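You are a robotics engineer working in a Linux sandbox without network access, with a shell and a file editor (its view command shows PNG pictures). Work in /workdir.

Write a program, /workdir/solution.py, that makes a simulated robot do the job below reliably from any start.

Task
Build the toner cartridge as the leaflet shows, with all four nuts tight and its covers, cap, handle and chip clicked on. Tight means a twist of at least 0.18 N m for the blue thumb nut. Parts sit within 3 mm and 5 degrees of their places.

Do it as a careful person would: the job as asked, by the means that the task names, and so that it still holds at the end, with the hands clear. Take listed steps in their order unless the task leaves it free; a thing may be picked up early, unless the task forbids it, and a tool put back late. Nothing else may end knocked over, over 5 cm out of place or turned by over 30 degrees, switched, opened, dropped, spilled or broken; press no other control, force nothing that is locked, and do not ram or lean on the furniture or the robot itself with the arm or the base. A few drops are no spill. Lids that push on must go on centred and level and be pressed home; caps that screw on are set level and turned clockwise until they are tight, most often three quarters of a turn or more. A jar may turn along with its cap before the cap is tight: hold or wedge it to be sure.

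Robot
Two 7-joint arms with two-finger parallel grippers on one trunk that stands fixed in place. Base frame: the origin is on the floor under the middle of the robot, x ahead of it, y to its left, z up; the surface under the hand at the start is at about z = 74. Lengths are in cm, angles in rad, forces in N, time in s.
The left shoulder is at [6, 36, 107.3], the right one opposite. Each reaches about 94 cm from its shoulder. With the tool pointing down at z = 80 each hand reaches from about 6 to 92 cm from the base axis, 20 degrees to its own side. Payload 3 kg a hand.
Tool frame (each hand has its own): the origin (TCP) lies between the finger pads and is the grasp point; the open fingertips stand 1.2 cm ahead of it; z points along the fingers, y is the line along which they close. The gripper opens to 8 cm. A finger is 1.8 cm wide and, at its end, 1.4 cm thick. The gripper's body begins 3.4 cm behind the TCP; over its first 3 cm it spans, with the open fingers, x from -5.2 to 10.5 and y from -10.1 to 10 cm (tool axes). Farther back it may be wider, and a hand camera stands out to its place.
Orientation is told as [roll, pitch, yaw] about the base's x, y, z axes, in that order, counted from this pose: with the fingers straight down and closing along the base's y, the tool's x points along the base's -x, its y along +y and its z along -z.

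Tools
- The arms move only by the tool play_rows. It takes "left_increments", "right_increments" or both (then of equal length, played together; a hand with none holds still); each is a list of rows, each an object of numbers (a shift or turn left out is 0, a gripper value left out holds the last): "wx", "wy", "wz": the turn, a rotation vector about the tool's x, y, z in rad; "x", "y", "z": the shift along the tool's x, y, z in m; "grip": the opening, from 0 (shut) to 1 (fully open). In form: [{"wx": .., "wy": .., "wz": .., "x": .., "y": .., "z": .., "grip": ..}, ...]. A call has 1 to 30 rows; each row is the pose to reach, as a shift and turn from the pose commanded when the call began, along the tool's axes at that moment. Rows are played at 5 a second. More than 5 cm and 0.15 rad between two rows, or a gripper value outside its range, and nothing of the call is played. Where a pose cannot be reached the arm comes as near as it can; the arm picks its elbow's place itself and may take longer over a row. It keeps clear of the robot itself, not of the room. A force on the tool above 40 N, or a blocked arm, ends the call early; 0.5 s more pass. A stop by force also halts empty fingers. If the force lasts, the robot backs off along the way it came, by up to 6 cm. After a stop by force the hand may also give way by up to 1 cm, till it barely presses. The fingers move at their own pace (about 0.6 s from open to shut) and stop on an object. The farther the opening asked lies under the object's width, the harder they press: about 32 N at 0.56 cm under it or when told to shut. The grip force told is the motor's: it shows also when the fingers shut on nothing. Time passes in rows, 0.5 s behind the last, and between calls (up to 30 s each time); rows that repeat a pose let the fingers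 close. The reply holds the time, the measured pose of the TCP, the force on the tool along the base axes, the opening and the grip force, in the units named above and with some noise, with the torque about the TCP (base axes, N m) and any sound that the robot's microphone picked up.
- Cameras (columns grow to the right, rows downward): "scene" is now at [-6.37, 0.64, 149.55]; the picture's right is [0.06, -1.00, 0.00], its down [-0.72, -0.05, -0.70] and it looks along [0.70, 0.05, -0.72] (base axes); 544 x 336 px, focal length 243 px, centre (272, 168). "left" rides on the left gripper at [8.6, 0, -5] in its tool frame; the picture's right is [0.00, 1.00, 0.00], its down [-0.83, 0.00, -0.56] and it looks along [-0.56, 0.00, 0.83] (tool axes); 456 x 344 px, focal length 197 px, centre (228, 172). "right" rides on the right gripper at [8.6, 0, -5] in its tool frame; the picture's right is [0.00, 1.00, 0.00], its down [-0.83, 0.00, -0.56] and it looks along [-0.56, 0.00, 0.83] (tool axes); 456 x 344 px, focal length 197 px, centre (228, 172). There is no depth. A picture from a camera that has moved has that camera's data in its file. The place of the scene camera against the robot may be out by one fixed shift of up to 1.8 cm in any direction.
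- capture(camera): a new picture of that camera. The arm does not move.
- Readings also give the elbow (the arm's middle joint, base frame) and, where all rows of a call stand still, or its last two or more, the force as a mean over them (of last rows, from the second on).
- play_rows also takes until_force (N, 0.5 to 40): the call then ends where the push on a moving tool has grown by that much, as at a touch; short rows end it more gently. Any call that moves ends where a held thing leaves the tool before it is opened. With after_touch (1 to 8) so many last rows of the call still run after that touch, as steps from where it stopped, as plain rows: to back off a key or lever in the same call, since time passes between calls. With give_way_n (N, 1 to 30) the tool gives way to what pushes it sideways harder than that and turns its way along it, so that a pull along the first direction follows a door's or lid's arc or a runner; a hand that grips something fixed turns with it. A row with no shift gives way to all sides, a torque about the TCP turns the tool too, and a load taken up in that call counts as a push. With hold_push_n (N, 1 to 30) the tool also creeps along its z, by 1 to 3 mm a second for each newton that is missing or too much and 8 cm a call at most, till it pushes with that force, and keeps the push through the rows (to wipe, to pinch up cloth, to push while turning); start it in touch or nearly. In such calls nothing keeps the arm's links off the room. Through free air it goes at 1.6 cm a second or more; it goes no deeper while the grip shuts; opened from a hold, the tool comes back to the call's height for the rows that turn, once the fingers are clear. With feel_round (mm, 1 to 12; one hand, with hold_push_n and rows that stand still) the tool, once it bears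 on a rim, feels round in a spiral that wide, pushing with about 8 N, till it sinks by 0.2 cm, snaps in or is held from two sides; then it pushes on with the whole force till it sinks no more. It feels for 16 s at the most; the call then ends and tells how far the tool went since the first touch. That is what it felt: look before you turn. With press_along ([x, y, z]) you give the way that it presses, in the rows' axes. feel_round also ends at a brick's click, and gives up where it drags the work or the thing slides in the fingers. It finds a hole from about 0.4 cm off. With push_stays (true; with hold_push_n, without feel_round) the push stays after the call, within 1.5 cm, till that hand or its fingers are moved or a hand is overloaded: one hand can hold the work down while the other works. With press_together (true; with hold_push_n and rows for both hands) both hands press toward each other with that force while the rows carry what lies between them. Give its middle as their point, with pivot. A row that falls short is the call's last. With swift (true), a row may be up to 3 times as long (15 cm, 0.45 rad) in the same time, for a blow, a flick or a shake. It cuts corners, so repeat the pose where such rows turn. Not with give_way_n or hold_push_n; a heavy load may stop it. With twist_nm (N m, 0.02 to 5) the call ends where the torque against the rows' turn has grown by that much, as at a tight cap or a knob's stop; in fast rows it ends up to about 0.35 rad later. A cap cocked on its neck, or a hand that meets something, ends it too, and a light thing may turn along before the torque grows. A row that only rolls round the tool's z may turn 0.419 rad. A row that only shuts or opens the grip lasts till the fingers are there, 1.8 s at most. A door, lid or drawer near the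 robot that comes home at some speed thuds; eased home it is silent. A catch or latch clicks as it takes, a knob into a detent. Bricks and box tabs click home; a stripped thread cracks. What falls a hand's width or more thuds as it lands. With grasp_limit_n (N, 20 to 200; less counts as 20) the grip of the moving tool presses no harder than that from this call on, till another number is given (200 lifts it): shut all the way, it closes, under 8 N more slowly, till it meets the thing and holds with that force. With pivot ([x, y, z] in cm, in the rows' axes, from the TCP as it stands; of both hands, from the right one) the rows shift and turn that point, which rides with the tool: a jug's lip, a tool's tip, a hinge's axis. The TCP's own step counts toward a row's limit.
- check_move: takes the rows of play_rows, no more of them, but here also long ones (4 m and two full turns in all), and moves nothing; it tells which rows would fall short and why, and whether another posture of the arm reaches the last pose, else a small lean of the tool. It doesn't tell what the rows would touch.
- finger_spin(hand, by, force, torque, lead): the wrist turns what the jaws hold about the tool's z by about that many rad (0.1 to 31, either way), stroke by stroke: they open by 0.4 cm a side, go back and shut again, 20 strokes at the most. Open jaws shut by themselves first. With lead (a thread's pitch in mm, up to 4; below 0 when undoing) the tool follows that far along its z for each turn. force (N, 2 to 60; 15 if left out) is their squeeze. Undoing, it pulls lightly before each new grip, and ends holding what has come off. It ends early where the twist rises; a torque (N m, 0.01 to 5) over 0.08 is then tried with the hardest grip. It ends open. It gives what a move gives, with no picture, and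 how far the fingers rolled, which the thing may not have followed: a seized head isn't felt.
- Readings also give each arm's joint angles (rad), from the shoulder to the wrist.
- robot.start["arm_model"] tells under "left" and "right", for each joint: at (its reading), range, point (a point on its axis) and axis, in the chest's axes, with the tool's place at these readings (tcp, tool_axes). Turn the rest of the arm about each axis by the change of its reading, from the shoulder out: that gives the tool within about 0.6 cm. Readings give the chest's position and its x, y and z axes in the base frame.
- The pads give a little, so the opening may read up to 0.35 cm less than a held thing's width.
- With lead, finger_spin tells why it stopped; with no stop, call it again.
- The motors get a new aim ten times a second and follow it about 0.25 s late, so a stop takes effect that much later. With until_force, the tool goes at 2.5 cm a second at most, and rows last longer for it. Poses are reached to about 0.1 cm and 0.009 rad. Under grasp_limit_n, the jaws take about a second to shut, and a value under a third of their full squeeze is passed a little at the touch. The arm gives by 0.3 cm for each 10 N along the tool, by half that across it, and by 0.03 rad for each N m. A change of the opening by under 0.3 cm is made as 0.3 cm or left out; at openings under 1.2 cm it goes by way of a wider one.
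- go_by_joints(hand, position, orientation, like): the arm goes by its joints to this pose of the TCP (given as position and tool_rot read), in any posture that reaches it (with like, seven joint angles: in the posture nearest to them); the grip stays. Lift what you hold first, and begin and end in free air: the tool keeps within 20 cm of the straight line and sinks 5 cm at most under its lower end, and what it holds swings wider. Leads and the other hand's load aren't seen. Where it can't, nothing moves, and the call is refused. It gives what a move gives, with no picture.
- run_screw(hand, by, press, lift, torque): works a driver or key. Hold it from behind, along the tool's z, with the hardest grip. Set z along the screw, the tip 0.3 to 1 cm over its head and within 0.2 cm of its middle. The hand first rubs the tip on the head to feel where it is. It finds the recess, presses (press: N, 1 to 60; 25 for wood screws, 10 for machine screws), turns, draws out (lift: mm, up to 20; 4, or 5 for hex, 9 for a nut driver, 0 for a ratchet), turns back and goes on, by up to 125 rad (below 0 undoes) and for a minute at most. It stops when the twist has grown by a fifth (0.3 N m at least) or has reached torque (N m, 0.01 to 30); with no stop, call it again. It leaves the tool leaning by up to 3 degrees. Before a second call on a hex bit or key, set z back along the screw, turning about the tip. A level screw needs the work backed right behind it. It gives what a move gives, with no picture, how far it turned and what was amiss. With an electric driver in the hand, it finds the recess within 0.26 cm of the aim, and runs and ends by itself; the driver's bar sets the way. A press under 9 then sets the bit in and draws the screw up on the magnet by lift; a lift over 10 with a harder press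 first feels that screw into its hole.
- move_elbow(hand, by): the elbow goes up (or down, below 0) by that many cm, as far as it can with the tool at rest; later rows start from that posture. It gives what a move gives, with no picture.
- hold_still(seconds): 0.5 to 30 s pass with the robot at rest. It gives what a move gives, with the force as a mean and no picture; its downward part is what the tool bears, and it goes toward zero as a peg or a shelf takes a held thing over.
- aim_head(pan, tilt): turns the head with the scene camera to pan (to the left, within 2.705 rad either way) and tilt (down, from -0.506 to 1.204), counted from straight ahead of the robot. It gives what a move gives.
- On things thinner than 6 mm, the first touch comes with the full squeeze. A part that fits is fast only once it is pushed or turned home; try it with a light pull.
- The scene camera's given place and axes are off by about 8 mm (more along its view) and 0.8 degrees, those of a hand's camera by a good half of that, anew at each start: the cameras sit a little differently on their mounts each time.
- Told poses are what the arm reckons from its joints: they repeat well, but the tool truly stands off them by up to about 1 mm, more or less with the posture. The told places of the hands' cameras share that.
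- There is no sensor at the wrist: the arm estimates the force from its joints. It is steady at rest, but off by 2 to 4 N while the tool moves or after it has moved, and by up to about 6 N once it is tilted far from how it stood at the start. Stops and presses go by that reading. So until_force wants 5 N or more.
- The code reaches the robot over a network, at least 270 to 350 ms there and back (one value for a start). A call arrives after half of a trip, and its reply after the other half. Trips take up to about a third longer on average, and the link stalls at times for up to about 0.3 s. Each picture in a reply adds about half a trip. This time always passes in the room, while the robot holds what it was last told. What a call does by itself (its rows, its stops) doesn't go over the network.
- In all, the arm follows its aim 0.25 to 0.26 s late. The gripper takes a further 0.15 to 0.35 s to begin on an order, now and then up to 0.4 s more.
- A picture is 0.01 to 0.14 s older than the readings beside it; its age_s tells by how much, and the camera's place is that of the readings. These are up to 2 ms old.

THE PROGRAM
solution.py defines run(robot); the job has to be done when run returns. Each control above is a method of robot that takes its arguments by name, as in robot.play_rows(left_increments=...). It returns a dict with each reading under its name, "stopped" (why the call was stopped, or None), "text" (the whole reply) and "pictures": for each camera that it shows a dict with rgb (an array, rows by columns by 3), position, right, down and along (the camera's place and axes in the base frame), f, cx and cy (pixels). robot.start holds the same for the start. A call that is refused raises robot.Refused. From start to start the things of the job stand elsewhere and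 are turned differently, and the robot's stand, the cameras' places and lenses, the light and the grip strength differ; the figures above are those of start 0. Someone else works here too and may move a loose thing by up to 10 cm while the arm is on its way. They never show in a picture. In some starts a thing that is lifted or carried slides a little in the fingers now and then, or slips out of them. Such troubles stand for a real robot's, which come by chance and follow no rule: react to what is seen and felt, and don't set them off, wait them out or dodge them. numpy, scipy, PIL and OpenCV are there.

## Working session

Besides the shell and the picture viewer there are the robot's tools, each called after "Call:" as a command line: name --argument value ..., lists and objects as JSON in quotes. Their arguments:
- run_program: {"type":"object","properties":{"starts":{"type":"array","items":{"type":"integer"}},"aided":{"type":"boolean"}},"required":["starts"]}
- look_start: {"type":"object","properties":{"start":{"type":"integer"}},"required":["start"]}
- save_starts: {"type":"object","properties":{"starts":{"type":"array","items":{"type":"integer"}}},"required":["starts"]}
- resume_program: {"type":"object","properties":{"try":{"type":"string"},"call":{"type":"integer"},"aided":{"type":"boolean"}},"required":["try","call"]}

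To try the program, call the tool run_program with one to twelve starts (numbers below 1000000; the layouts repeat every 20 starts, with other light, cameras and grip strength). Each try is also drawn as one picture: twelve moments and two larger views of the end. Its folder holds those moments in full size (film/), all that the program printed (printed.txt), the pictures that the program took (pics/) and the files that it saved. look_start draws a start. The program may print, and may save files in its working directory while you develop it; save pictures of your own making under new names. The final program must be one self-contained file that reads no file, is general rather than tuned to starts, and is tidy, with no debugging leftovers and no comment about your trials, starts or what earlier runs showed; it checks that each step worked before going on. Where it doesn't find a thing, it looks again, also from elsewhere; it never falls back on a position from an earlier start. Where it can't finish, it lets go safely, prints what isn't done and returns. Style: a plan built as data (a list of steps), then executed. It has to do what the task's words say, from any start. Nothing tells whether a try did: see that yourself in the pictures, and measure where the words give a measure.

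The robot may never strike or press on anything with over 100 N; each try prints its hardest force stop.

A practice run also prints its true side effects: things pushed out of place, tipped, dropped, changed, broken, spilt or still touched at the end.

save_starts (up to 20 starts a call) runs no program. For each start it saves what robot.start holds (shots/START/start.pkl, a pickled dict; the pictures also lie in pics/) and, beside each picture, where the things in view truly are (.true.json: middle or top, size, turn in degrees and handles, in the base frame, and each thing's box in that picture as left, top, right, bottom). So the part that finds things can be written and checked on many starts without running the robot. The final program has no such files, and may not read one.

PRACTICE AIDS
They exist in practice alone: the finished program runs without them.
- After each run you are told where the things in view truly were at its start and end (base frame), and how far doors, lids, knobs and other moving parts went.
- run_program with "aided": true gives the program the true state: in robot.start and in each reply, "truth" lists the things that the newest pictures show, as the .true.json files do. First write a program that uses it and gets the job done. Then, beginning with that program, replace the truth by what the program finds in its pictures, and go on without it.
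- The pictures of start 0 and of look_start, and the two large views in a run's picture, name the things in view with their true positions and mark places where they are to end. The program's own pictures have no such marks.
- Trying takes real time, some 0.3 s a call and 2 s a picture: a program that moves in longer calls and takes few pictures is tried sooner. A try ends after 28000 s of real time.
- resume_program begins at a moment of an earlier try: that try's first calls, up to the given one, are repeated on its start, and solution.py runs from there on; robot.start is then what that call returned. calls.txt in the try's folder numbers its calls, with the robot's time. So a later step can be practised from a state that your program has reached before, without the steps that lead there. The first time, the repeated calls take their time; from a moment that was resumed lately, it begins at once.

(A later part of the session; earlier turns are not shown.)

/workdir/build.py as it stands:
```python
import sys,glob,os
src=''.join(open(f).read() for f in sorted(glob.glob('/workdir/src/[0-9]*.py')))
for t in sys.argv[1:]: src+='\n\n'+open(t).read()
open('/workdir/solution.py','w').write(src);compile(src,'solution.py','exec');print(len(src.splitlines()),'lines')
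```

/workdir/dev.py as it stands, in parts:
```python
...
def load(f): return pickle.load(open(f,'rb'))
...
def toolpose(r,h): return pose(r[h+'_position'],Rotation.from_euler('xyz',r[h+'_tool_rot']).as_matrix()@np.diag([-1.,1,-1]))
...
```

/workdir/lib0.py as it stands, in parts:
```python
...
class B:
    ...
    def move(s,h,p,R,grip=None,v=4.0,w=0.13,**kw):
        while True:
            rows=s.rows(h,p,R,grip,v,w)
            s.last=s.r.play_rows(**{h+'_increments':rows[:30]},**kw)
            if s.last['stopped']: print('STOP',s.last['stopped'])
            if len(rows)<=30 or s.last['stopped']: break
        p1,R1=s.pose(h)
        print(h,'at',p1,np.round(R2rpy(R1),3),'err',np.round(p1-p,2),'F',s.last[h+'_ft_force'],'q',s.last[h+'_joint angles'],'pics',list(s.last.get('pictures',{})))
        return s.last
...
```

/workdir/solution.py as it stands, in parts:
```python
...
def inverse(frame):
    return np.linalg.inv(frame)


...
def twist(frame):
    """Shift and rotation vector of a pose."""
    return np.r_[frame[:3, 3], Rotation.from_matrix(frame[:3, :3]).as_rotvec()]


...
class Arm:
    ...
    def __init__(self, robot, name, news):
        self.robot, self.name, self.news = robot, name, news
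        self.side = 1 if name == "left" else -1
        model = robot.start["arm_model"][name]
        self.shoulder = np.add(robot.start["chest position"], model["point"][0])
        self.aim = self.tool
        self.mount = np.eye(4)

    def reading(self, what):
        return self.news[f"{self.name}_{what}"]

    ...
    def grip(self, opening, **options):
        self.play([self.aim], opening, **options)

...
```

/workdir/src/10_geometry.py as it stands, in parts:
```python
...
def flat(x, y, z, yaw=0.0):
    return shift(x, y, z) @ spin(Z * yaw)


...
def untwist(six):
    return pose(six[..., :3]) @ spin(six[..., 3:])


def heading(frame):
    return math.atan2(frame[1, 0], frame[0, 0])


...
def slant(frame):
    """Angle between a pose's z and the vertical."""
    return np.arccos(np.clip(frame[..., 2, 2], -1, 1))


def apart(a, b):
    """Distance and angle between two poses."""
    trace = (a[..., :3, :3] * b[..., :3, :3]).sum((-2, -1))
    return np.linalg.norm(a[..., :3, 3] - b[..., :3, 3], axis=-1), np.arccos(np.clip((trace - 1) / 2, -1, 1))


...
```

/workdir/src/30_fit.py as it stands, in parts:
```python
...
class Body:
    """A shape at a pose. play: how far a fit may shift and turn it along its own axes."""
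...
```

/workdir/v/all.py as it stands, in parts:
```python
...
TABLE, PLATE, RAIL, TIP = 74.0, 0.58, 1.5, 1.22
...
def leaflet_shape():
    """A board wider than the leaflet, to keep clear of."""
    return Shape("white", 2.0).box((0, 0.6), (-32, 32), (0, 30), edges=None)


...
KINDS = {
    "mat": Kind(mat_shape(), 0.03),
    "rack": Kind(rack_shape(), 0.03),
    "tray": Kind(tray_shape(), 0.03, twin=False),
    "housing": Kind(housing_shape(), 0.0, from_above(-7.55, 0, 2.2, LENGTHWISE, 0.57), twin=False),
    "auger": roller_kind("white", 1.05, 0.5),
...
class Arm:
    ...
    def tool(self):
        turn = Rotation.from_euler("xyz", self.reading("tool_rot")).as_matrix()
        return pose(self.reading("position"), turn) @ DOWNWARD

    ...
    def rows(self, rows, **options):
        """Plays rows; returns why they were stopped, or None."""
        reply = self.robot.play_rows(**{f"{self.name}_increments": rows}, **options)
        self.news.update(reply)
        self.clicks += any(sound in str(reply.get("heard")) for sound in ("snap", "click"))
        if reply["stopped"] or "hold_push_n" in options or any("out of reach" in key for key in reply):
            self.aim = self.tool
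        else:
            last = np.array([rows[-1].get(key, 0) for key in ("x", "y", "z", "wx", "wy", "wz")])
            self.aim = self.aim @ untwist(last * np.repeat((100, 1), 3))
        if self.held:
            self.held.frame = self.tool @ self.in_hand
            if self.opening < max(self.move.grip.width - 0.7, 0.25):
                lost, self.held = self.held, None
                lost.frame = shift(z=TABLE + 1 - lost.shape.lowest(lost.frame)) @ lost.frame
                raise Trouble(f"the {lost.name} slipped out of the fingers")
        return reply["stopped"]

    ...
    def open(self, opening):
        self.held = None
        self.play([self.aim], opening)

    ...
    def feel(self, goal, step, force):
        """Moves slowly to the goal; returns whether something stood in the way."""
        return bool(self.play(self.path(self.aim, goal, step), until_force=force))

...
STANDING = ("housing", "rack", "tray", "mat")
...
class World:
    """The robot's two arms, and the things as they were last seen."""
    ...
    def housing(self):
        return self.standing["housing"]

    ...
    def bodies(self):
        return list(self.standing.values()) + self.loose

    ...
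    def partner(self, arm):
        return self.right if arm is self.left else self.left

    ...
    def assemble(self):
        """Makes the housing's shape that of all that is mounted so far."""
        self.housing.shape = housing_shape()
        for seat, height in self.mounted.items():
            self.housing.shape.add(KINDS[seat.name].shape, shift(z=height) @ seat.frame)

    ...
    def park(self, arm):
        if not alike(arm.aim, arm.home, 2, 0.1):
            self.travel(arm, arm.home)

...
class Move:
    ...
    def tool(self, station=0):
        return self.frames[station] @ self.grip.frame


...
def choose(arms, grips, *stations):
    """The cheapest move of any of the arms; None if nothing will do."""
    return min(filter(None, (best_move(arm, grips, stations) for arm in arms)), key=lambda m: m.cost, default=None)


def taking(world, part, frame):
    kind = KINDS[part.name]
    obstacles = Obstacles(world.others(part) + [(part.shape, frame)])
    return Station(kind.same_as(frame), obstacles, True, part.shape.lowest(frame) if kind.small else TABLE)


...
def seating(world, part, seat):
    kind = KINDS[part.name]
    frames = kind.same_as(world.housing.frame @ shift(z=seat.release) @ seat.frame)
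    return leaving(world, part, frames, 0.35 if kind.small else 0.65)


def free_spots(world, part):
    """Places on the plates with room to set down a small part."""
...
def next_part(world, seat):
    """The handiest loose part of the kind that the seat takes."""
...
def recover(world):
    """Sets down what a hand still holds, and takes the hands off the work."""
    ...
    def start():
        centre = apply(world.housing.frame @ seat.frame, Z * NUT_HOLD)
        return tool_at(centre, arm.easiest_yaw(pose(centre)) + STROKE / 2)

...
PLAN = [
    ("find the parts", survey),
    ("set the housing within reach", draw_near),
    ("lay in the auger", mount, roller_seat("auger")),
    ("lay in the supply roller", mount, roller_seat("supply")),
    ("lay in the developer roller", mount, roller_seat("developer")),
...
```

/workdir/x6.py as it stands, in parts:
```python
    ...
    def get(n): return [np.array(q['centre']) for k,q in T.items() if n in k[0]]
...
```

```bash
cd /workdir && cat src/85_skills.py; cat t3.py; cat dev.py; cat ed.py
```

```text
# ---------------------------------------------------------------- taking, setting down, pressing

ATTEMPTS = 9
NUDGES = ((0, 0), (0.1, 0), (-0.1, 0), (0, 0.1), (0, -0.1))


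def examine(world, arm, part, tool):
    """Looks closely at a part from two sides of a tool pose, and at the housing if the part is on it."""
    world.park(world.partner(arm))
    target = part.centre if KINDS[part.name].small else np.r_[tool[:2, 3], part.centre[2]]
    pictures = [world.view(arm, target, 17, arm.yaw(tool), aside=aside) for aside in (-5.5, 5.5)]
    if part is not world.housing and math.dist(target, world.housing.centre) < 17:
        world.refind(pictures, world.housing)
    return world.refind(pictures, part)


def take(world, part, move):
    """Closes the fingers on the part."""
    arm, tool = move.arm, move.tool()
    world.travel(arm, tool @ shift(z=-2.5), move.grip.to_take)
    arm.settle(tool @ shift(z=-2.5))
    if arm.feel(tool, 0.5, 8) and not alike(arm.tool, tool, 0.3, 0.05):
        arm.back_off(4)
        arm.shunned.append(tool)
        raise Trouble(f"the fingers met something on their way to the {part.name}")
    arm.shut()
    if abs(arm.opening + 0.1 - move.grip.width) > 0.35:
        arm.open(move.grip.to_take)
        arm.back_off()
        raise Trouble(f"the fingers did not close on the {part.name}")
    arm.held, arm.move, arm.in_hand = part, move, inverse(move.grip.frame)
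    part.frame = arm.tool @ arm.in_hand


def let_go(arm):
    arm.open(arm.move.grip.to_leave)
    arm.back_off()


def place_held(arm, station):
    """The best of a station's poses for the part as it now sits in the hand, or None."""
    move = choose([arm], [Grip(inverse(arm.in_hand), arm.move.grip.width, 0.0)], station)
    return move and move.frames[0]


def set_down(world, arm, wanted):
    """Sets the held part down where wanted or, if that can no longer be done, on some berth."""
    part = arm.held
    frames, costs = berths(world, part)
    station = leaving(world, part, np.r_[[wanted], frames], costs=np.r_[-2, costs])
    goal = place_held(arm, station)
    if goal is not None:
        world.travel(arm, shift(z=2) @ goal @ inverse(arm.in_hand))
        with contextlib.suppress(Trouble):
            world.check_hold(world.look(arm), arm)
        goal = place_held(arm, station)
    if goal is not None:
        world.travel(arm, shift(z=2) @ goal @ inverse(arm.in_hand))
        arm.settle(shift(z=2) @ goal @ inverse(arm.in_hand))
    depth = 2 if goal is not None else part.shape.lowest(part.frame) - TABLE
    arm.feel(shift(z=-depth) @ arm.aim, 0.5, 7)
    let_go(arm)


def push(arm):
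    """Presses straight down, harder and harder, until something clicks; returns whether it did."""
    clicks = arm.clicks
    for _ in range(9):
        clicked = arm.clicks > clicks
        stopped = arm.play(arm.path(arm.aim, shift(z=-0.25) @ arm.aim, 0.13))
        if clicked or stopped or arm.reading("ft_force")[2] > 30:
            break
    arm.play([shift(z=0.05) @ arm.tool] * 2)
    return arm.clicks > clicks


def stance(world, arms, tools, opening, extra=()):
    """The best of some tool poses, given in the housing's frame with their costs, for a hand that holds nothing."""
    grips = [Grip(tool, opening - 1.4, cost) for tool, cost in tools]
    return choose(arms, grips, Station(world.housing.frame[None], Obstacles(world.others() + list(extra)), True))


def fingertips_over(points, yaws):
    """Poses of a tool whose fingertips hang just over one of the points."""
    return [(flat(*point) @ shift(z=0.6) @ spin(Z * yaw) @ spin(Y * pitch) @ shift(z=TIP) @ DOWNWARD, 0.1 * i)
            for i, point in enumerate(points) for yaw in yaws for pitch in (-0.3, -0.15, 0, 0.15, 0.3)]


def press_home(world, seat):
    """Presses a part that lies on its seat with the closed fingertips; returns whether it clicked."""
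    clicked = False
    for points in seat.presses:
        move = stance(world, world.arms, fingertips_over(apply(seat.frame, points), np.arange(8) * math.pi / 4), 0.0)
        if move:
            world.park(world.partner(move.arm))
            world.travel(move.arm, shift(z=1) @ move.tool(), 0.0)
            clicks = move.arm.clicks
            move.arm.feel(shift(z=-0.7) @ move.tool(), 0.3, 7)
            push(move.arm)
            clicked |= move.arm.clicks > clicks
            move.arm.back_off()
    return clicked


# ---------------------------------------------------------------- mounting a part

def take_bearings(world, arm):
    """Looks at the held part and at the housing."""
    picture = world.look(arm)
    world.check_hold(picture, arm)
    if not world.refind([picture], world.housing):
        world.search(world.housing)
        return False
    return True


def put_on(world, arm, seat, nudge):
    """Lines the held part up over its seat and lowers it; returns whether it went all the way."""
    part, kind = arm.held, KINDS[seat.name]

    def tool_for(height):
        goal = place_held(arm, seating(world, part, seat))
        if goal is None:
            raise Trouble(f"the {part.name} can't be mounted as it is held")
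        return shift(*nudge, height - seat.release) @ goal @ inverse(arm.in_hand)

    for _ in range(3):
        world.travel(arm, tool_for(seat.stops[0] + 2))
        if take_bearings(world, arm) and alike(arm.tool, tool_for(seat.stops[0] + 2), 1.5, 0.15):
            break
    for height, below in zip(seat.stops, seat.stops[1:] + (seat.release,)):
        for _ in range(3):
            arm.settle(tool_for(height), 1.0)
            take_bearings(world, arm)
            if alike(arm.tool, tool_for(height), 0.15, 0.015):
                break
        arm.settle(tool_for(height), 1.0)
        before = arm.in_hand
        arm.feel(tool_for(below), 0.3, 7)
        world.check_hold(world.look(arm), arm)
        distance, angle = kind.off(part.frame, world.housing.frame @ shift(z=below) @ seat.frame)
        if distance > 0.35 or kind.off(before, arm.in_hand)[1] > (0.15 if kind.small else 0.04):
            arm.go([(shift(z=seat.stops[0] + 1 - below) @ arm.tool, 1.0)])
            return False
    return True


def is_on(world, part, seat):
    distance, angle = KINDS[part.name].off(part.frame, world.housing.frame @ shift(z=seat.rest) @ seat.frame)
    return distance < 0.3 and angle < (0.2 if KINDS[part.name].small else 0.06)


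def next_part(world, seat):
    """The handiest loose part of the kind that the seat takes."""
    parts = [part for part in world.loose if part.name == seat.name]
    if not parts:
        parts = [unplaced(seat.name)]
        world.search(parts[0])
        world.loose += parts
    goal = world.housing.frame @ seat.frame
    return min(parts, key=lambda part: math.dist(part.centre, goal[:3, 3]) + 30 * slant(part.frame))


def recover(world):
    """Sets down what a hand still holds, and takes the hands off the work."""
    for arm in world.arms:
        for _ in range(2):
            with contextlib.suppress(Trouble):
                if arm.held:
                    set_down(world, arm, shift(z=0.1) @ arm.move.frames[0])
                elif arm.pressing:
                    arm.back_off()


def mount(world, seat):
    """Brings a part to its seat, by as many moves as it takes, and makes sure that it sits there."""
    part, nudges = next_part(world, seat), itertools.cycle(NUDGES)
    arm, clicked = None, False
    for _ in range(ATTEMPTS):
        try:
            move = None if arm and is_on(world, part, seat) else route(world, part, seat)
            arm = move.arm if move else arm or world.nearer_arm(part.centre)
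            if not examine(world, arm, part, move.tool() if move else arm.tool):
                world.search(part)
                continue
            if is_on(world, part, seat):
                world.loose.remove(part)
                world.mounted[seat] = seat.rest
                world.assemble()
                if seat.presses and not clicked and not press_home(world, seat):
                    break
                return
            move = route(world, part, seat)
            if move is None:
                raise Trouble(f"no hand can move the {part.name} on")
            if move.arm is not arm:
                continue
            take(world, part, move)
            if not move.to_seat:
                set_down(world, arm, move.frames[1])
                continue
            clicks = arm.clicks
            if not any(put_on(world, arm, seat, next(nudges)) for _ in range(4)):
                raise Trouble(f"the {part.name} would not go on")
            clicked = bool(seat.presses) and (arm.clicks > clicks or push(arm))
            let_go(arm)
            part.frame = world.housing.frame @ shift(z=seat.rest) @ seat.frame
        except Trouble as trouble:
            print(f"  {trouble}")
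            recover(world)
    raise Trouble(f"the {part.name} is not home")


def draw_near(world, easy=72.0, farthest=3.8):
    """Slides the housing toward the robot if it stands at the end of the arms' reach."""
    housing = world.housing
    things = Obstacles([(body.shape, body.frame) for body in world.bodies if body is not housing]).points
    for _ in range(3):
        ways = [way for way in np.arange(0, min(housing.frame[0, 3] - easy, farthest), 0.2)
                if housing.shape.distance(apply(inverse(shift(-way) @ housing.frame), things)).min() > 1.2]
        move = choose(world.arms, KINDS["housing"].grips, taking(world, housing, housing.frame))
        if not move or max(ways, default=0) < 1:
            return
        with contextlib.suppress(Trouble):
            if not examine(world, move.arm, housing, move.tool()):
                world.search(housing)
            elif alike(housing.frame, move.frames[0], 1.0, 0.05):
                move.frames[0] = housing.frame
                take(world, housing, move)
                move.arm.feel(shift(-max(ways)) @ move.arm.aim, 0.5, 15)
                let_go(move.arm)
                return


# ---------------------------------------------------------------- tightening a nut

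STROKE, LEAD, NUT_OPENING, NUT_HOLD = 4.9, 0.1, 3.3, 2.0
SWEEP = Shape(step=1.0).rod((0, 0, 0), 2, (3, 30), 11.5)


def hold_down(world, arm, turning):
    """Presses on the bearing bar of the arm's side, so that the housing does not turn with a nut."""
    points = [(x, 13.3 * arm.side, END_WALL + 0.8) for x in (2, 0.5, -5.5)]
    tools = fingertips_over(points, np.array([0, -0.3, 0.3]) - arm.side * HALF)
    for looked in (False, True):
        move = stance(world, [arm], tools, 0.0, [(SWEEP, pose(turning))])
        if move is None:
            return
        world.travel(arm, shift(z=0 if looked else 5) @ move.tool(), 0.0)
        if not looked and not world.refind([world.look(arm)], world.housing):
            return
    arm.play([arm.aim] * 10, hold_push_n=15, push_stays=True)
    arm.pressing = True


def stroke(arm):
    """Turns the held nut as far as the wrist goes and takes it anew; returns whether the twist stopped it."""
    turn = [{"wz": STROKE * i / 12, "z": 0.0015 * i / 12} for i in range(1, 13)]
    back = [{"wz": STROKE * i / 12} for i in range(11, -1, -1)]
    rows = turn + [turn[-1], {**turn[-1], "grip": NUT_OPENING / 8}] + back + [{}, {"grip": 0.0}]
    return bool(arm.rows(rows, twist_nm=0.45))


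def twist_borne(arm):
    """Turns on in small steps, and gives the mean torque that the nut then bears."""
    torques = []
    for _ in range(9):
        arm.play([arm.aim @ spin(Z * 0.1)])
        torques.append(arm.reading("moment")[2])
    return np.mean(torques[2:])


def screw_down(world, arm, seat):
    """Runs a nut down its stud until it slips in the fingers; returns whether it came to that."""
    def start():
        centre = apply(world.housing.frame @ seat.frame, Z * NUT_HOLD)
        return tool_at(centre, arm.easiest_yaw(pose(centre)) + STROKE / 2)

    def take_hold():
        arm.settle(start())
        arm.shut()
        if abs(arm.opening - 2.5) > 0.3:
            raise Trouble("the fingers did not close on the nut")

    world.travel(arm, shift(z=4) @ start(), NUT_OPENING + 0.5)
    before = start()
    if not world.refind([world.look(arm)], world.housing) or not alike(before, start(), 1.0, 0.2):
        raise Trouble("the housing is not where it was")
    arm.settle(shift(z=2) @ start())
    if arm.feel(start(), 0.5, 8):
        raise Trouble("the fingers met something on their way to the nut")
    take_hold()
    expected = 2 * math.pi * world.mounted[seat] / LEAD / STROKE
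    for strokes in range(1, 15):
        stopped = stroke(arm)
        if stopped:
            arm.open(NUT_OPENING)
            take_hold()
        if stopped or strokes > expected:
            if twist_borne(arm) > 0.14:
                return True
            arm.open(NUT_OPENING)
            take_hold()
    return False


def height_on_stud(world, arm, seat):
    """How far above its seat the pictures show a nut."""
    height = world.mounted.pop(seat)
    world.assemble()
    nut = Body(KINDS["nut"].shape, world.housing.frame @ shift(z=height) @ seat.frame, name="nut")
    pictures = [world.view(arm, nut.centre, 15, arm.yaw(arm.tool), aside=aside) for aside in (-4, 4)]
    world.refind(pictures, world.housing)
    heights = np.arange(-0.1, 1.0, 0.03)
    frames = world.housing.frame @ pose(np.outer(heights, Z)) @ seat.frame
    world.mounted[seat] = max(heights[rating(pictures, nut.shape, frames).argmax()], 0.0)
    world.assemble()
    return world.mounted[seat]


def tighten(world, seat):
    """Screws down the nut that waits on this stud, while the other hand holds the housing."""
    for _ in range(4):
        stud = apply(world.housing.frame @ seat.frame, Z * NUT_HOLD)
        arms = sorted(world.arms, key=lambda arm: -arm.side * seat.frame[1, 3])
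        arm = next((arm for arm in arms if arm.spare(tool_at(stud)) > 0.3), None)
        if arm is None:
            break
        try:
            other = world.partner(arm)
            if arm is not arms[0]:
                world.park(other)
            elif not other.pressing:
                world.park(arm)
                hold_down(world, other, stud)
            if not other.pressing:
                world.park(other)
            try:
                tight = screw_down(world, arm, seat)
            finally:
                arm.open(NUT_OPENING)
                arm.back_off()
            if height_on_stud(world, arm, seat) < 0.2 and tight:
                return
        except Trouble as trouble:
            print(f"  {trouble}")
            recover(world)
            world.search(world.housing)
    raise Trouble("the nut is not tight")
# offline survey on saved pictures of run 016
from dev import *
NM=dict(housing='housing',auger='auger',supply='supply',developer='developer',charge='charge',drum='imaging',bar='bearing',lid='lid',metering='metering',guard='guard',nut='nut',cap='cap',chip='chip',handle='handle')
def err(b,T):
    c=[np.array(q['centre']) for q in T if NM.get(b.name,'#') in q['name']]
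    return min((b.centre-x for x in c),key=np.linalg.norm) if c else np.full(3,np.nan)
class FR:
    def __init__(s,n): s.start=load(f'shots/{n%20}/start.pkl')
def offline(s):
    out,T=load(f'runs/016_start{s}/survey.pkl');w=World(FR(s));P=[]
    def view(arm,*a,**k):
        o=out[len(P)];assert o['hand']==arm.name
        if arm.cast is None: arm.cast=colour_cast(o['pic']['rgb'])
        P.append(Picture(o['pic'],o['hand'],arm.mount,arm.cast,[(hand_shape(round(o['opening'],1),False),o['tool'])]));return P[-1]
    w.view=view;survey(w);return w,P,T
if __name__=='__main__':
  ims=[]
  for s in map(int,sys.argv[1:]):
    t=time.time();w,P,T=offline(s)
    print('---',s,round(time.time()-t,1),len(w.loose),'leaflet',w.standing['leaflet'].frame[:3,3])
    print('; '.join(f'{b.name} {b.match:.2f}/{b.rating:.2f}'+(f' ERR{err(b,T).round(2)}' if np.linalg.norm(err(b,T))>.25 and b.name!='housing' else '') for b in w.bodies))
    ims+=[overlay(p,w.bodies,s=1.3) for p in (P[2],P[4],P[5])]
    pickle.dump([(b.name,b.frame) for b in w.bodies],open(f'v/world{s}.pkl','wb'))
  tile(ims,f'v/a{sys.argv[1]}.png',3)
import glob,pickle,sys,os,time
def source(upto=99):
    return ''.join(open(f).read() for f in sorted(glob.glob('/workdir/src/[0-9]*.py')) if int(os.path.basename(f)[:2])<=upto)
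exec(compile(source(),'/workdir/v/all.py','exec'));open('/workdir/v/all.py','w').write(source())
np.set_printoptions(precision=3,suppress=True,linewidth=170)
def load(f): return pickle.load(open(f,'rb'))
def overlay(pic,bodies,others=(),s=2,gam=0.7,crop=None,flip=True,pad=15):
    im=cv2.resize((255*(pic.rgb/255)**gam).astype(np.uint8)[:,:,::-1],None,fx=s,fy=s,interpolation=cv2.INTER_CUBIC);allp=[]
    for b in bodies:
        rest=[(c.shape,c.frame) for c in bodies if c is not b]+list(others)
        pts,px,n=pic.edges_of(b.shape,b.frame,rest);allp.append(px)
        e,st=pic.nearest_edges(px,n,1.5)
        for p,ee,ss in zip(px,e,st):
            cv2.circle(im,(int((p[0]*s-.5)*16),int((p[1]*s-.5)*16)),12 if s<3 else 18,(0,255,0) if abs(ee)<.7 and ss>4 else (0,0,255),-1,cv2.LINE_AA,4)
    if crop=='auto':
        a=np.concatenate(allp)
        crop=(*np.maximum(a.min(0)-pad,0),*(a.max(0)+pad)) if len(a) else (0,0,50,50)
    if crop is not None: c=[int(x*s) for x in crop];im=im[c[1]:c[3],c[0]:c[2]]
    return np.ascontiguousarray(im[::-1,::-1] if flip and pic.name!='scene' else im)
def tile(ims,out,cols=1):
    rows=[ims[i:i+cols] for i in range(0,len(ims),cols)]
    W=max(sum(i.shape[1] for i in r) for r in rows);M=np.zeros((sum(max(i.shape[0] for i in r) for r in rows),W,3),np.uint8);y=0
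    for r in rows:
        x=0
        for i in r: M[y:y+i.shape[0],x:x+i.shape[1]]=i;x+=i.shape[1]
        y+=max(i.shape[0] for i in r)
    cv2.imwrite(out,M)
def toolpose(r,h): return pose(r[h+'_position'],Rotation.from_euler('xyz',r[h+'_tool_rot']).as_matrix()@np.diag([-1.,1,-1]))
MOUNT0=pose((8.6,0,-5),np.array([[0,1,0],[-.8269,0,-.5624],[-.5624,0,.8269]]).T)
CAL=load('/workdir/cal203.pkl')
def P203(i,f=None):
    h='right' if i<32 else 'left';d=load(f or f'/workdir/runs/007_start203/w{i:02d}.pkl')
    p=Picture(d['pic'],h,untwist(CAL[h,6][:6]));p.tool=p.told@inverse(MOUNT0);p.cast=(-.02,.01,0) if i<32 else (-.04,.025,0);p.hands=[(hand_shape(8),p.tool)]
    return p
def fit_dims(build,P,items,free=None,reaches=(3,2,1.5,1.5),prior=0.3):
    """items: list of (pictures, Body, others[, build args]); alternates joint GN on dims + body poses"""
    keys=free or list(P);P=dict(P);P0=dict(P)
    for reach in reaches:
        A=[];E=[];S=[]
        for k,it in enumerate(items):
            pics,body,others=it[:3];arg=it[3:] 
            sh=build(P,*arg);body.shape=sh
            alt=[build({**P,q:P[q]+1e-5},*arg) for q in keys]
            for pic in pics:
                eye=apply(inverse(body.frame),pic.eye);base=sh.edges(eye)[0]
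                pts,px,n=pic.edges_of(sh,body.frame,others)
                if not len(pts): continue
                from scipy.spatial import cKDTree
                idx=cKDTree(apply(body.frame,base)).query(pts)[1]
                e,st=pic.nearest_edges(px,n,reach)
                J=np.zeros((len(pts),len(keys)+6*len(items)))
                for j,a in enumerate(alt):
                    q=a.edges(eye)[0]
                    if len(q)==len(base): J[:,j]=((pic.project(apply(body.frame,q[idx]))-px)*n).sum(1)/1e-5
                for j in range(6):
                    J[:,len(keys)+6*k+j]=((pic.project(apply(body.frame@untwist(np.eye(6)[j]*1e-5),base[idx]))-px)*n).sum(1)/1e-5
                A.append(J);E.append(e);S.append(st)
        A,E,S=map(np.concatenate,(A,E,S));tr=S**2/(S**2+64)
        w=np.r_[np.full(len(keys),1/prior**2),np.concatenate([1/np.array(it[1].play)**2 for it in items])]
        x=np.zeros(len(w));cur=np.zeros(len(w));cur[:len(keys)]=[P[q]-P0[q] for q in keys]
        for sc in (.6,.4,.3,.3):
            wt=tr/(1+((E-A@x)/(sc*reach))**2)**2;N=A.T@(A*wt[:,None])+np.diag(w);x=np.linalg.solve(N,A.T@(wt*E)-w*cur)
        for j,q in enumerate(keys): P[q]+=x[j]
        for k,it in enumerate(items): it[1].frame=it[1].frame@untwist(x[len(keys)+6*k:][:6])
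    sd=np.sqrt(np.diag(np.linalg.inv(N)))
    print(' '.join(f'{q}={P[q]:.3f}'+(f'(±{sd[j]:.2f})' if sd[j]>.03 else '') for j,q in enumerate(keys)),'| med',round(float(np.median(np.abs(E))),3))
    for it in items: it[1].shape=build(P,*it[3:])
    return P
def rect(p,F,o,ex,ey,xr,yr,s=60,gam=0.6,gr=0.5,gain=1):
    a=xr[0]+(np.arange(int((xr[1]-xr[0])*s))+.5)/s;b=yr[1]-(np.arange(int((yr[1]-yr[0])*s))+.5)/s
    Q=apply(F,np.array(o,float)+a[None,:,None]*np.array(ex,float)+b[:,None,None]*np.array(ey,float))
    uv=(p.project(Q)-0.5).astype(np.float32)
    im=cv2.remap(p.rgb,uv[...,0],uv[...,1],cv2.INTER_CUBIC)
    im=np.clip(255*gain*(np.maximum(im,0)/255.)**gam,0,255).astype(np.uint8)[:,:,::-1].copy()
    if gr:
      for x in np.arange(np.ceil(xr[0]/gr)*gr,xr[1],gr):
        u=int(round((x-xr[0])*s))
        if x==int(x):cv2.putText(im,f'{x:g}',(u+2,12),0,0.4,(0,0,255),1)
        for y in np.arange(np.ceil(yr[0]/gr)*gr,yr[1],gr):
            v=int(round((yr[1]-y)*s));cv2.drawMarker(im,(u,v),(0,0,255),cv2.MARKER_CROSS,5 if x==int(x) and y==int(y) else 2,1)
      for y in np.arange(np.ceil(yr[0]),yr[1],1):
        v=int(round((yr[1]-y)*s));cv2.putText(im,f'{y:g}',(2,v-2),0,0.4,(0,0,255),1)
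    return im
def aim(p,c,half=2,s=340,gam=.7):
    """virtual camera looking at c"""
    c=np.array(c,float);z=unit(c-p.eye);x=unit(np.cross(z,Z)) if abs(z[2])<.98 else -p.camera[:3,0];x=unit(x-z*(x@z));y=np.cross(x,z)
    return rect(p,np.eye(4),c,x,y,(-half,half),(-half,half),s/2/half,gam,0)
def PX(f,h):
    d=load(f);p=Picture(d['pic'],h,untwist(CAL[h,6][:6]));p.tool=p.told@inverse(MOUNT0);p.news=d['news'];p.hands=[(hand_shape(p.news[h+'_opening']),p.tool)];return p
def sub(p,*pairs):
    p='/workdir/src/'+p;s=open(p).read()
    for a,b in zip(pairs[::2],pairs[1::2]):
        assert s.count(a)>=1,(p,a);s=s.replace(a,b)
    open(p,'w').write(s)
def cut(p,a,b,new):
    p='/workdir/src/'+p;s=open(p).read();i=s.index(a);j=s.index(b,i+1) if b else len(s)
    open(p,'w').write(s[:i]+new+s[j:])
```

```bash
cd /workdir && cat > dry.py <<'EOF'
# kinematic dry run on surveyed worlds
from dev import *
import dev, traceback
class Fake:
    class Refused(Exception): pass
    def __init__(s,n):
        s.start=load(f'shots/{n%20}/start.pkl');s.t=0;s.calls=0;s.looks=0;s.width=None
        s.st={k:v for k,v in s.start.items() if k.startswith(('left_','right_'))}
    def play_rows(s,**k):
        h='left' if 'left_increments' in k else 'right';rows=k[h+'_increments'];T=toolpose(s.st,h);assert 1<=len(rows)<=30
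        prev=np.zeros(6)
        for r in rows:
            v=np.array([r.get(q,0) for q in('x','y','z','wx','wy','wz')])
            d,a=apart(untwist(prev),untwist(v));roll=np.abs((v-prev)[3:5]).max()<1e-9
            if d>.05 or a>(.419 if roll else .15): raise s.Refused(f'row {d} {a}')
            s.t+=max(.2,d*100/2.5) if 'until_force' in k else .2;prev=v
            if 'grip' in r: s.st[h+'_opening']=r['grip']*8 if r['grip']>0 else (s.width or 0.1)-.1
        T=T@untwist(prev*np.repeat((100,1),3));s.st[h+'_position']=T[:3,3];s.st[h+'_tool_rot']=Rotation.from_matrix(T[:3,:3]@np.diag([-1.,1,-1])).as_euler('xyz')
        s.t+=.85;s.calls+=1
        return dict(s.st,stopped=None)
def dry(n,verbose=False):
    r=Fake(n);w=World(r)
    for name,f in load(f'v/world{n}.pkl'):
        b=Body(leaflet_shape() if name=='leaflet' else KINDS[name].shape,f,name=name)
        if name in STANDING+('leaflet',): w.standing[name]=b
        else: w.loose.append(b)
    def look(arm): r.looks+=1;r.t+=.6
    w.look=look;w.refind=lambda p,b:True;w.check_hold=lambda p,a:None
    G=dev.__dict__;T,L,S,R=G0['take'],G0['let_go'],G0['screw_down'],G0['route'];note=[]
    def take(w,p,m):
        r.width=m.grip.width;T(w,p,m);t=m.tool();e=m.tool(len(m.frames)-1)
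        note.append(f"{m.arm.name[0]}{'>' if m.to_seat else '~'} c{m.cost:.2f} w{m.grip.width} lean{math.pi-slant(t):.2f}/{math.pi-slant(e):.2f}")
    def let_go(a):
        p=a.held;L(a);r.width=None
        if KINDS[p.name].small and not a.move.to_seat:
            k=KINDS[p.name];c=p.centre
            if slant(p.frame)<.4: p.frame=flat(c[0],c[1],TABLE+PLATE,heading(p.frame))
    def sd(*a):
        r.width=2.6;x=S(*a);r.width=None;note.append(a[1].name[0]+(' held' if w.partner(a[1]).pressing else ' NOHOLD'));return x
    def hos(w,a,s): w.mounted[s]=0;w.assemble();return 0
    def route(*a):
        t=time.process_time();x=R(*a);cpu[0]+=time.process_time()-t;return x
    cpu=[0]
    G.update(take=take,let_go=let_go,screw_down=sd,push=lambda a:True,twist_borne=lambda a:.3,height_on_stud=hos,route=route)
    t00=time.process_time()
    for title,sk,*a in PLAN[1:]:
        t=r.t;note.clear();c=time.process_time()
        try: sk(w,*a)
        except Trouble as e: print(n,title,'FAILED',e,note);continue
        if verbose or len(note)>1 or 'NOHOLD' in str(note): print(n,f'{title}: {r.t-t:.0f}s cpu {time.process_time()-c:.1f}',note)
    print(n,'total',round(r.t),'calls',r.calls,'looks',r.looks,'cpu',round(time.process_time()-t00),'route',round(cpu[0]))
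G0=dict(dev.__dict__)
if __name__=='__main__':
    for i,n in enumerate(sys.argv[1:]): dry(int(n),i==0)
EOF
export OMP_NUM_THREADS=1 OPENBLAS_NUM_THREADS=1; timeout 500 python3 dry.py 243 2>&1 | tail -50
```

```text
243 set the housing within reach: 0s cpu 0.0 []
243 lay in the auger: 31s cpu 0.9 ['l> c4.29 w2.1 lean0.60/0.60']
243 lay in the supply roller: 27s cpu 0.4 ['l> c1.75 w1.6 lean0.00/0.30']
243 lay in the developer roller: 27s cpu 0.2 ['l> c0.93 w2.0 lean0.00/0.00']
243 lay in the charge roller: 27s cpu 0.5 ['l> c1.90 w1.3 lean0.00/0.20']
243 lay in the drum: 27s cpu 0.4 ['l> c1.52 w2.4 lean0.00/0.00']
243 put on the left bearing bar: 38s cpu 0.2 ['r> c2.87 w1.4 lean0.50/0.50']
243 put on the right bearing bar: 32s cpu 0.2 ['r> c0.57 w1.4 lean0.01/0.00']
243 click on the hopper lid: 27s cpu 0.3 ['r> c1.23 w6.4 lean0.01/0.00']
243 put on the metering bar: 30s cpu 0.3 ['r> c2.54 w1.4 lean0.01/0.00']
243 put on nut 1: 24s cpu 0.4 ['r> c0.56 w2.6 lean0.06/0.00']
243 put on nut 2: 24s cpu 0.3 ['r> c0.52 w2.6 lean0.02/0.00']
243 put on nut 3: 30s cpu 0.3 ['l> c0.50 w2.6 lean0.02/0.00']
243 put on nut 4: 24s cpu 0.3 ['l> c0.50 w2.6 lean0.01/0.00']
243 tighten nut 1: 74s cpu 0.1 ['r held']
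243 tighten nut 2: 60s cpu 0.0 ['r held']
243 tighten nut 3: 76s cpu 0.1 ['l held']
243 tighten nut 4: 61s cpu 0.0 ['l held']
243 click on the drum guard: 30s cpu 0.3 ['r> c1.66 w5.94 lean0.19/0.20']
  no hand can move the chip on
  no hand can move the chip on
  no hand can move the chip on
  no hand can move the chip on
  no hand can move the chip on
  no hand can move the chip on
  no hand can move the chip on
  no hand can move the chip on
  no hand can move the chip on
243 click on the chip FAILED the chip is not home []
243 click on the handle: 51s cpu 1.0 ['r~ c2.83 w7.16 lean0.38/0.92', 'r> c0.34 w1.48 lean0.00/0.00']
243 click on the cap: 23s cpu 0.3 ['r> c1.04 w2.58 lean0.01/0.00']
243 total 789 calls 298 looks 143 cpu 8 route 3
```

```bash
cd /workdir && cat > t4.py <<'EOF'
from dry import *
def mk(n,upto):
    r=Fake(n);w=World(r)
    for name,f in load(f'v/world{n}.pkl'):
        b=Body(leaflet_shape() if name=='leaflet' else KINDS[name].shape,f,name=name)
        if name in STANDING+('leaflet',): w.standing[name]=b
        else: w.loose.append(b)
    for t,sk,*a in PLAN:
        if sk is mount:
            if a[0] is upto: break
            w.loose.remove(next_part(w,a[0]));w.mounted[a[0]]=0
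    w.assemble();return w
if __name__=='__main__':
  for n in (243,20,21,22,24):
    w=mk(n,CHIP);p=next_part(w,CHIP);k=KINDS['chip']
    print(n,p.frame[:3].round(2).tolist(),w.housing.frame[:3,3])
    for nm,st in(('take',taking(w,p,p.frame)),('seat',seating(w,p,CHIP))):
        for a in w.arms:
            m=choose([a],k.grips,st);print(nm,a.name,m and (round(m.cost,2),m.grip.width,m.grip.frame[:3,2:].round(2).tolist()))
    print(len(free_spots(w,p)))
EOF
export OMP_NUM_THREADS=1 OPENBLAS_NUM_THREADS=1; timeout 500 python3 t4.py 2>&1 | tail -50
```

```text
243 [[-0.26, 0.17, 0.95, 48.31], [0.86, 0.48, 0.15, 13.36], [-0.43, 0.86, -0.27, 75.84]] [71.024  4.72  74.   ]
take left None
take right None
seat left (np.float64(1.18), 2.58, [[0.0, 0.0], [0.0, 0.4], [-1.0, 1.74]])
seat right (np.float64(1.23), 2.58, [[0.0, 0.0], [0.0, 0.4], [-1.0, 1.74]])
8
20 [[0.97, 0.18, -0.15, 48.88], [0.23, -0.88, 0.41, 14.75], [-0.06, -0.43, -0.9, 76.01]] [72.27   7.802 74.   ]
take left (np.float64(1.29), 2.58, [[-0.0, 0.0], [-0.38, 0.38], [0.92, -0.18]])
take right (np.float64(1.35), 2.58, [[0.0, -0.0], [0.38, -0.38], [0.92, -0.18]])
seat left (np.float64(1.2), 2.58, [[0.0, 0.0], [0.0, 0.4], [-1.0, 1.74]])
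seat right (np.float64(1.32), 2.58, [[0.0, 0.0], [0.0, 0.4], [-1.0, 1.74]])
8
21 [[1.0, -0.02, -0.05, 62.17], [0.04, -0.09, 0.99, -20.65], [-0.02, -1.0, -0.09, 75.21]] [76.663 -8.658 74.   ]
take left (np.float64(2.0), 2.58, [[0.0, -0.0], [1.0, -1.0], [-0.0, 1.14]])
take right (np.float64(1.81), 2.58, [[0.0, -0.0], [1.0, -1.0], [-0.0, 1.14]])
seat left (np.float64(1.19), 2.58, [[0.0, -0.0], [0.0, -0.4], [-1.0, 1.74]])
seat right (np.float64(1.24), 2.58, [[0.0, -0.0], [0.0, -0.4], [-1.0, 1.74]])
8
22 [[0.68, 0.01, 0.74, 51.43], [0.74, 0.01, -0.68, 20.94], [-0.02, 1.0, 0.0, 75.21]] [73.142 12.14  74.   ]
take left (np.float64(0.98), 2.58, [[0.0, -0.0], [1.0, -1.0], [-0.0, 0.74]])
take right (np.float64(1.05), 2.58, [[-0.0, 0.0], [-1.0, 1.0], [-0.0, 0.74]])
seat left (np.float64(1.19), 2.58, [[0.0, -0.0], [0.0, -0.4], [-1.0, 1.74]])
seat right None
8
24 [[-0.43, 0.06, 0.9, 52.49], [0.9, 0.02, 0.43, 12.07], [0.01, 1.0, -0.06, 75.25]] [71.746  5.878 74.   ]
take left (np.float64(1.04), 2.58, [[0.0, -0.0], [0.99, -0.99], [0.13, 0.61]])
take right (np.float64(1.11), 2.58, [[0.0, -0.0], [0.99, -0.99], [0.13, 0.61]])
seat left (np.float64(1.2), 2.58, [[0.0, -0.0], [0.0, -0.4], [-1.0, 1.74]])
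seat right (np.float64(1.28), 2.58, [[0.0, 0.0], [0.0, 0.4], [-1.0, 1.74]])
8
```

```bash
cd /workdir && cat > dbg.py <<'EOF'
# ---- debugging tail (development only)
import pickle as _pk, time as _time, base64 as _b64, traceback as _tb
_STATE = None
_NM=dict(housing='housing',auger='auger',supply='supply',developer='developer',charge='charge',drum='imaging',bar='bearing',lid='lid',metering='metering',guard='guard',nut='nut',cap='cap',chip='chip',handle='handle')
class _Spy:
    def __init__(s,r):
        s._r,s.start,s.Refused=r,dict(r.start),r.Refused;s.n=0;s.truth=r.start.get('truth') or [];s.clock=r.start.get('clock',0);s.events=[];s.f=open('log.txt','w');s.depth=0
    def log(s,*a):
        print(f'[{s.n} {s.clock:.0f}]'+' '*s.depth,*a,file=s.f,flush=True)
    def __getattr__(s,name):
        f=getattr(s._r,name)
        def g(**k):
            try: r=f(**k)
            except s.Refused as e: s.log('REFUSED',name,e);s.n+=1;raise
            s.n+=1;s.clock=r.get('clock',s.clock)
            if r.get('truth'): s.truth=r['truth']
            if name!='capture':
                h='left' if 'left_increments' in k else 'right';o={q:v for q,v in k.items() if 'incr' not in q}
                F=np.array(r[h+'_ft_force']);odd=[q for q in r if 'out of reach' in q]
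                if r['stopped'] or r.get('heard') or odd or o or np.abs(F).max()>7 or s.verbose:
                    s.log('  .',h[0],o,'at',_r(r[h+'_position']),'F',_r(F,1),'M',_r(r[h+'_moment']),'op',r[h+'_opening'],r[h+'_finger_force'],r['stopped'] or '',r.get('heard') or '',[(q,r[q]) for q in odd] or '')
            return r
        return g
    verbose=False
def _r(v,n=2): return np.round(np.asarray(v,float),n).tolist()
def _err(b):
    c=[np.array(q['centre']) for q in _R.truth if _NM.get(b.name,'#') in q['name']]
    return _r(min((b.centre-x for x in c),key=np.linalg.norm)) if c else ''
def _seats(): return [s[2] for s in PLAN if s[1] is mount]
def _snap(w):
    return dict(standing=[(b.name,b.frame) for b in w.standing.values()],loose=[(b.name,b.frame) for b in w.loose],
        mounted=[(_seats().index(s),h) for s,h in w.mounted.items()],
        arms=[dict(mount=a.mount,cast=a.cast,aim=a.aim,pressing=a.pressing,in_hand=a.in_hand,tool=a.tool,opening=a.opening,held=w.bodies.index(a.held) if a.held else None) for a in w.arms])
def _restore(w,d):
    mk=lambda n,f:Body(leaflet_shape() if n=='leaflet' else KINDS[n].shape,f,name=n)
    w.standing={n:mk(n,f) for n,f in d['standing']};w.loose=[mk(n,f) for n,f in d['loose']]
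    w.mounted={_seats()[i]:h for i,h in d['mounted']}
    if w.mounted: w.assemble()
    for a,q in zip(w.arms,d['arms']):
        a.mount,a.cast,a.aim,a.pressing,a.in_hand=q['mount'],q['cast'],q['aim'],q['pressing'],q['in_hand']
        a.held=None if q['held'] is None else w.bodies[q['held']]
def _pics(ps): return [dict(call=p.call,name=p.name,camera=p.camera,cast=p.cast,hands=p.hinfo) for p in ps]
def _wrap(owner,name,after=None,before=None):
    f=owner[name] if isinstance(owner,dict) else getattr(owner,name)
    def g(*a,**k):
        b=before(*a,**k) if before else None;_R.depth+=1;t=_time.process_time()
        try: x=f(*a,**k)
        except Trouble as e: _R.depth-=1;_R.log(name,'TROUBLE',e);raise
        _R.depth-=1
        m=after(x,b,*a,**k) if after else x
        if m is not None: _R.log(name,m,f'cpu{_time.process_time()-t:.1f}' if _time.process_time()-t>1.5 else '')
        return x
    if isinstance(owner,dict): owner[name]=g
    else: setattr(owner,name,g)
def _ev(kind,w,ps,b):
    e=dict(kind=kind,n=_R.n,snap=_snap(w),pics=_pics(ps),body=w.bodies.index(b) if b in w.bodies else None,name=b.name,before=b.frame,truth=_R.truth);_R.events.append(e);return e
def _moved(x,e,b):
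    e['after']=b.frame;d=twist(inverse(e['before'])@b.frame)
    return f"#{_R.events.index(e)} {b.name} {x} {b.match:.2f}/{b.rating:.2f} d{_r(d[:3])}{_r(d[3:],3)} at{_r(b.centre)} slant{slant(b.frame):.2f} err{_err(b)}"
def _look(x,b,w,arm):
    x.call=_R.n;x.hinfo=[(arm.opening,arm.tool),(w.partner(arm).opening,w.partner(arm).tool)]
def _mv(m): return m and f"{m.arm.name} seat={m.to_seat} c{m.cost:.2f} w{m.grip.width} lean{[round(float(math.pi-slant(m.tool(i))),2) for i in range(len(m.frames))]} tool{_r(m.tool()[:3,3])} to{_r(m.frames[-1][:3,3])}"
def _rel(w,arm,seat):
    p=arm.held
    return p and _r(twist(inverse(w.housing.frame@seat.frame)@p.frame)[:3])
def _patch():
    G=globals()
    _wrap(World,'look',_look)
    _wrap(World,'refind',lambda x,e,w,ps,b:_moved(x,e,b),lambda w,ps,b:_ev('refind',w,ps,b))
    _wrap(World,'check_hold',lambda x,e,w,p,a:_moved('',e,a.held),lambda w,p,a:_ev('hold',w,[p],a.held))
    _wrap(World,'search',lambda x,e,w,b:f'{b.name} {b.merit:.2f} {_r(b.centre)} err{_err(b)}')
    _wrap(World,'travel');_wrap(Arm,'go')
    _wrap(G,'route',lambda x,b,*a:_mv(x) or 'None');_wrap(G,'stance',lambda x,b,*a,**k:_mv(x) or 'None')
    _wrap(G,'take',lambda x,b,w,p,m:f"op {m.arm.reading('opening')} f {m.arm.reading('finger_force')}")
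    _wrap(G,'put_on',lambda x,b,w,arm,seat,*a:f'{x} rel{_rel(w,arm,seat)}')
    def loud(*a,**k): _R.verbose=True
    def quiet(x,*a,**k): _R.verbose=False;return x
    for n in ('push','twist_borne'): _wrap(G,n,quiet,loud)
    for n in ('set_down','press_home','screw_down','height_on_stud','is_on','hold_down'): _wrap(G,n,lambda x,*a,**k:str(x))
def run(robot):
    global _R
    _R=_Spy(robot);first,last=0,99
    _R.start.setdefault('arm_model',{h:{'point':[[6,y,0]]} for h,y in(('left',36),('right',-36))})
    world=World(_R);_patch()
    if _STATE:
        d=_pk.loads(_b64.b64decode(_STATE));_restore(world,d['snap']);first,last=d['first'],d['last'];_R.n=d['call'];_R.log('resumed')
        for t in d.get('skip',()): pass
    states={}
    for done,(title,skill,*arguments) in list(enumerate(PLAN))[first:last+1]:
        _R.log(f'===== {done} {title}');states[done]=dict(call=_R.n,snap=_snap(world));_pk.dump(states,open('states.pkl','wb'));t=_R.clock
        try: skill(world,*arguments)
        except (Trouble,robot.Refused) as e: print('STOP',done,title,e);_R.log('STOP',e);break
        except Exception: print(_tb.format_exc()[-900:]);_R.log(_tb.format_exc());break
        finally: _pk.dump(_R.events,open('events.pkl','wb'))
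        if done==0: _R.log('; '.join(f'{b.name} {b.merit:.2f} {_err(b)}' for b in world.bodies),'leaflet',_r(world.standing['leaflet'].frame[:3,3]))
    else: print('ALL DONE',_R.clock)
    states[done+1]=dict(call=_R.n,snap=_snap(world));_pk.dump(states,open('states.pkl','wb'))
    recover(world)
    for arm in world.arms:
        with contextlib.suppress(Trouble): world.park(arm)
    _R.f.close()
EOF
cat > resume.py <<'EOF'
# python3 resume.py runs/NNN_startS first [last]  -> builds solution.py to go on from that step
import sys,pickle,base64,os
d=pickle.load(open(sys.argv[1]+'/states.pkl','rb'))[int(sys.argv[2])];d['first']=int(sys.argv[2]);d['last']=int(sys.argv[3]) if len(sys.argv)>3 else 99
open('/workdir/v/dbg_r.py','w').write(open('/workdir/dbg.py').read().replace('_STATE = None','_STATE = '+repr(base64.b64encode(pickle.dumps(d)))))
os.system('python3 /workdir/build.py /workdir/v/dbg_r.py');print('call',d['call'])
EOF
python3 build.py dbg.py; head -5 runs/016_start20/calls.txt; ls runs/016_start20/pics | head -5
```

```text
1970 lines
1 1.5 s play_rows
2 1.8 s capture
3 4.0 s play_rows
4 4.4 s capture
5 7.2 s play_rows
000_left.json
000_left.png
000_right.json
000_right.png
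000_scene.json
```

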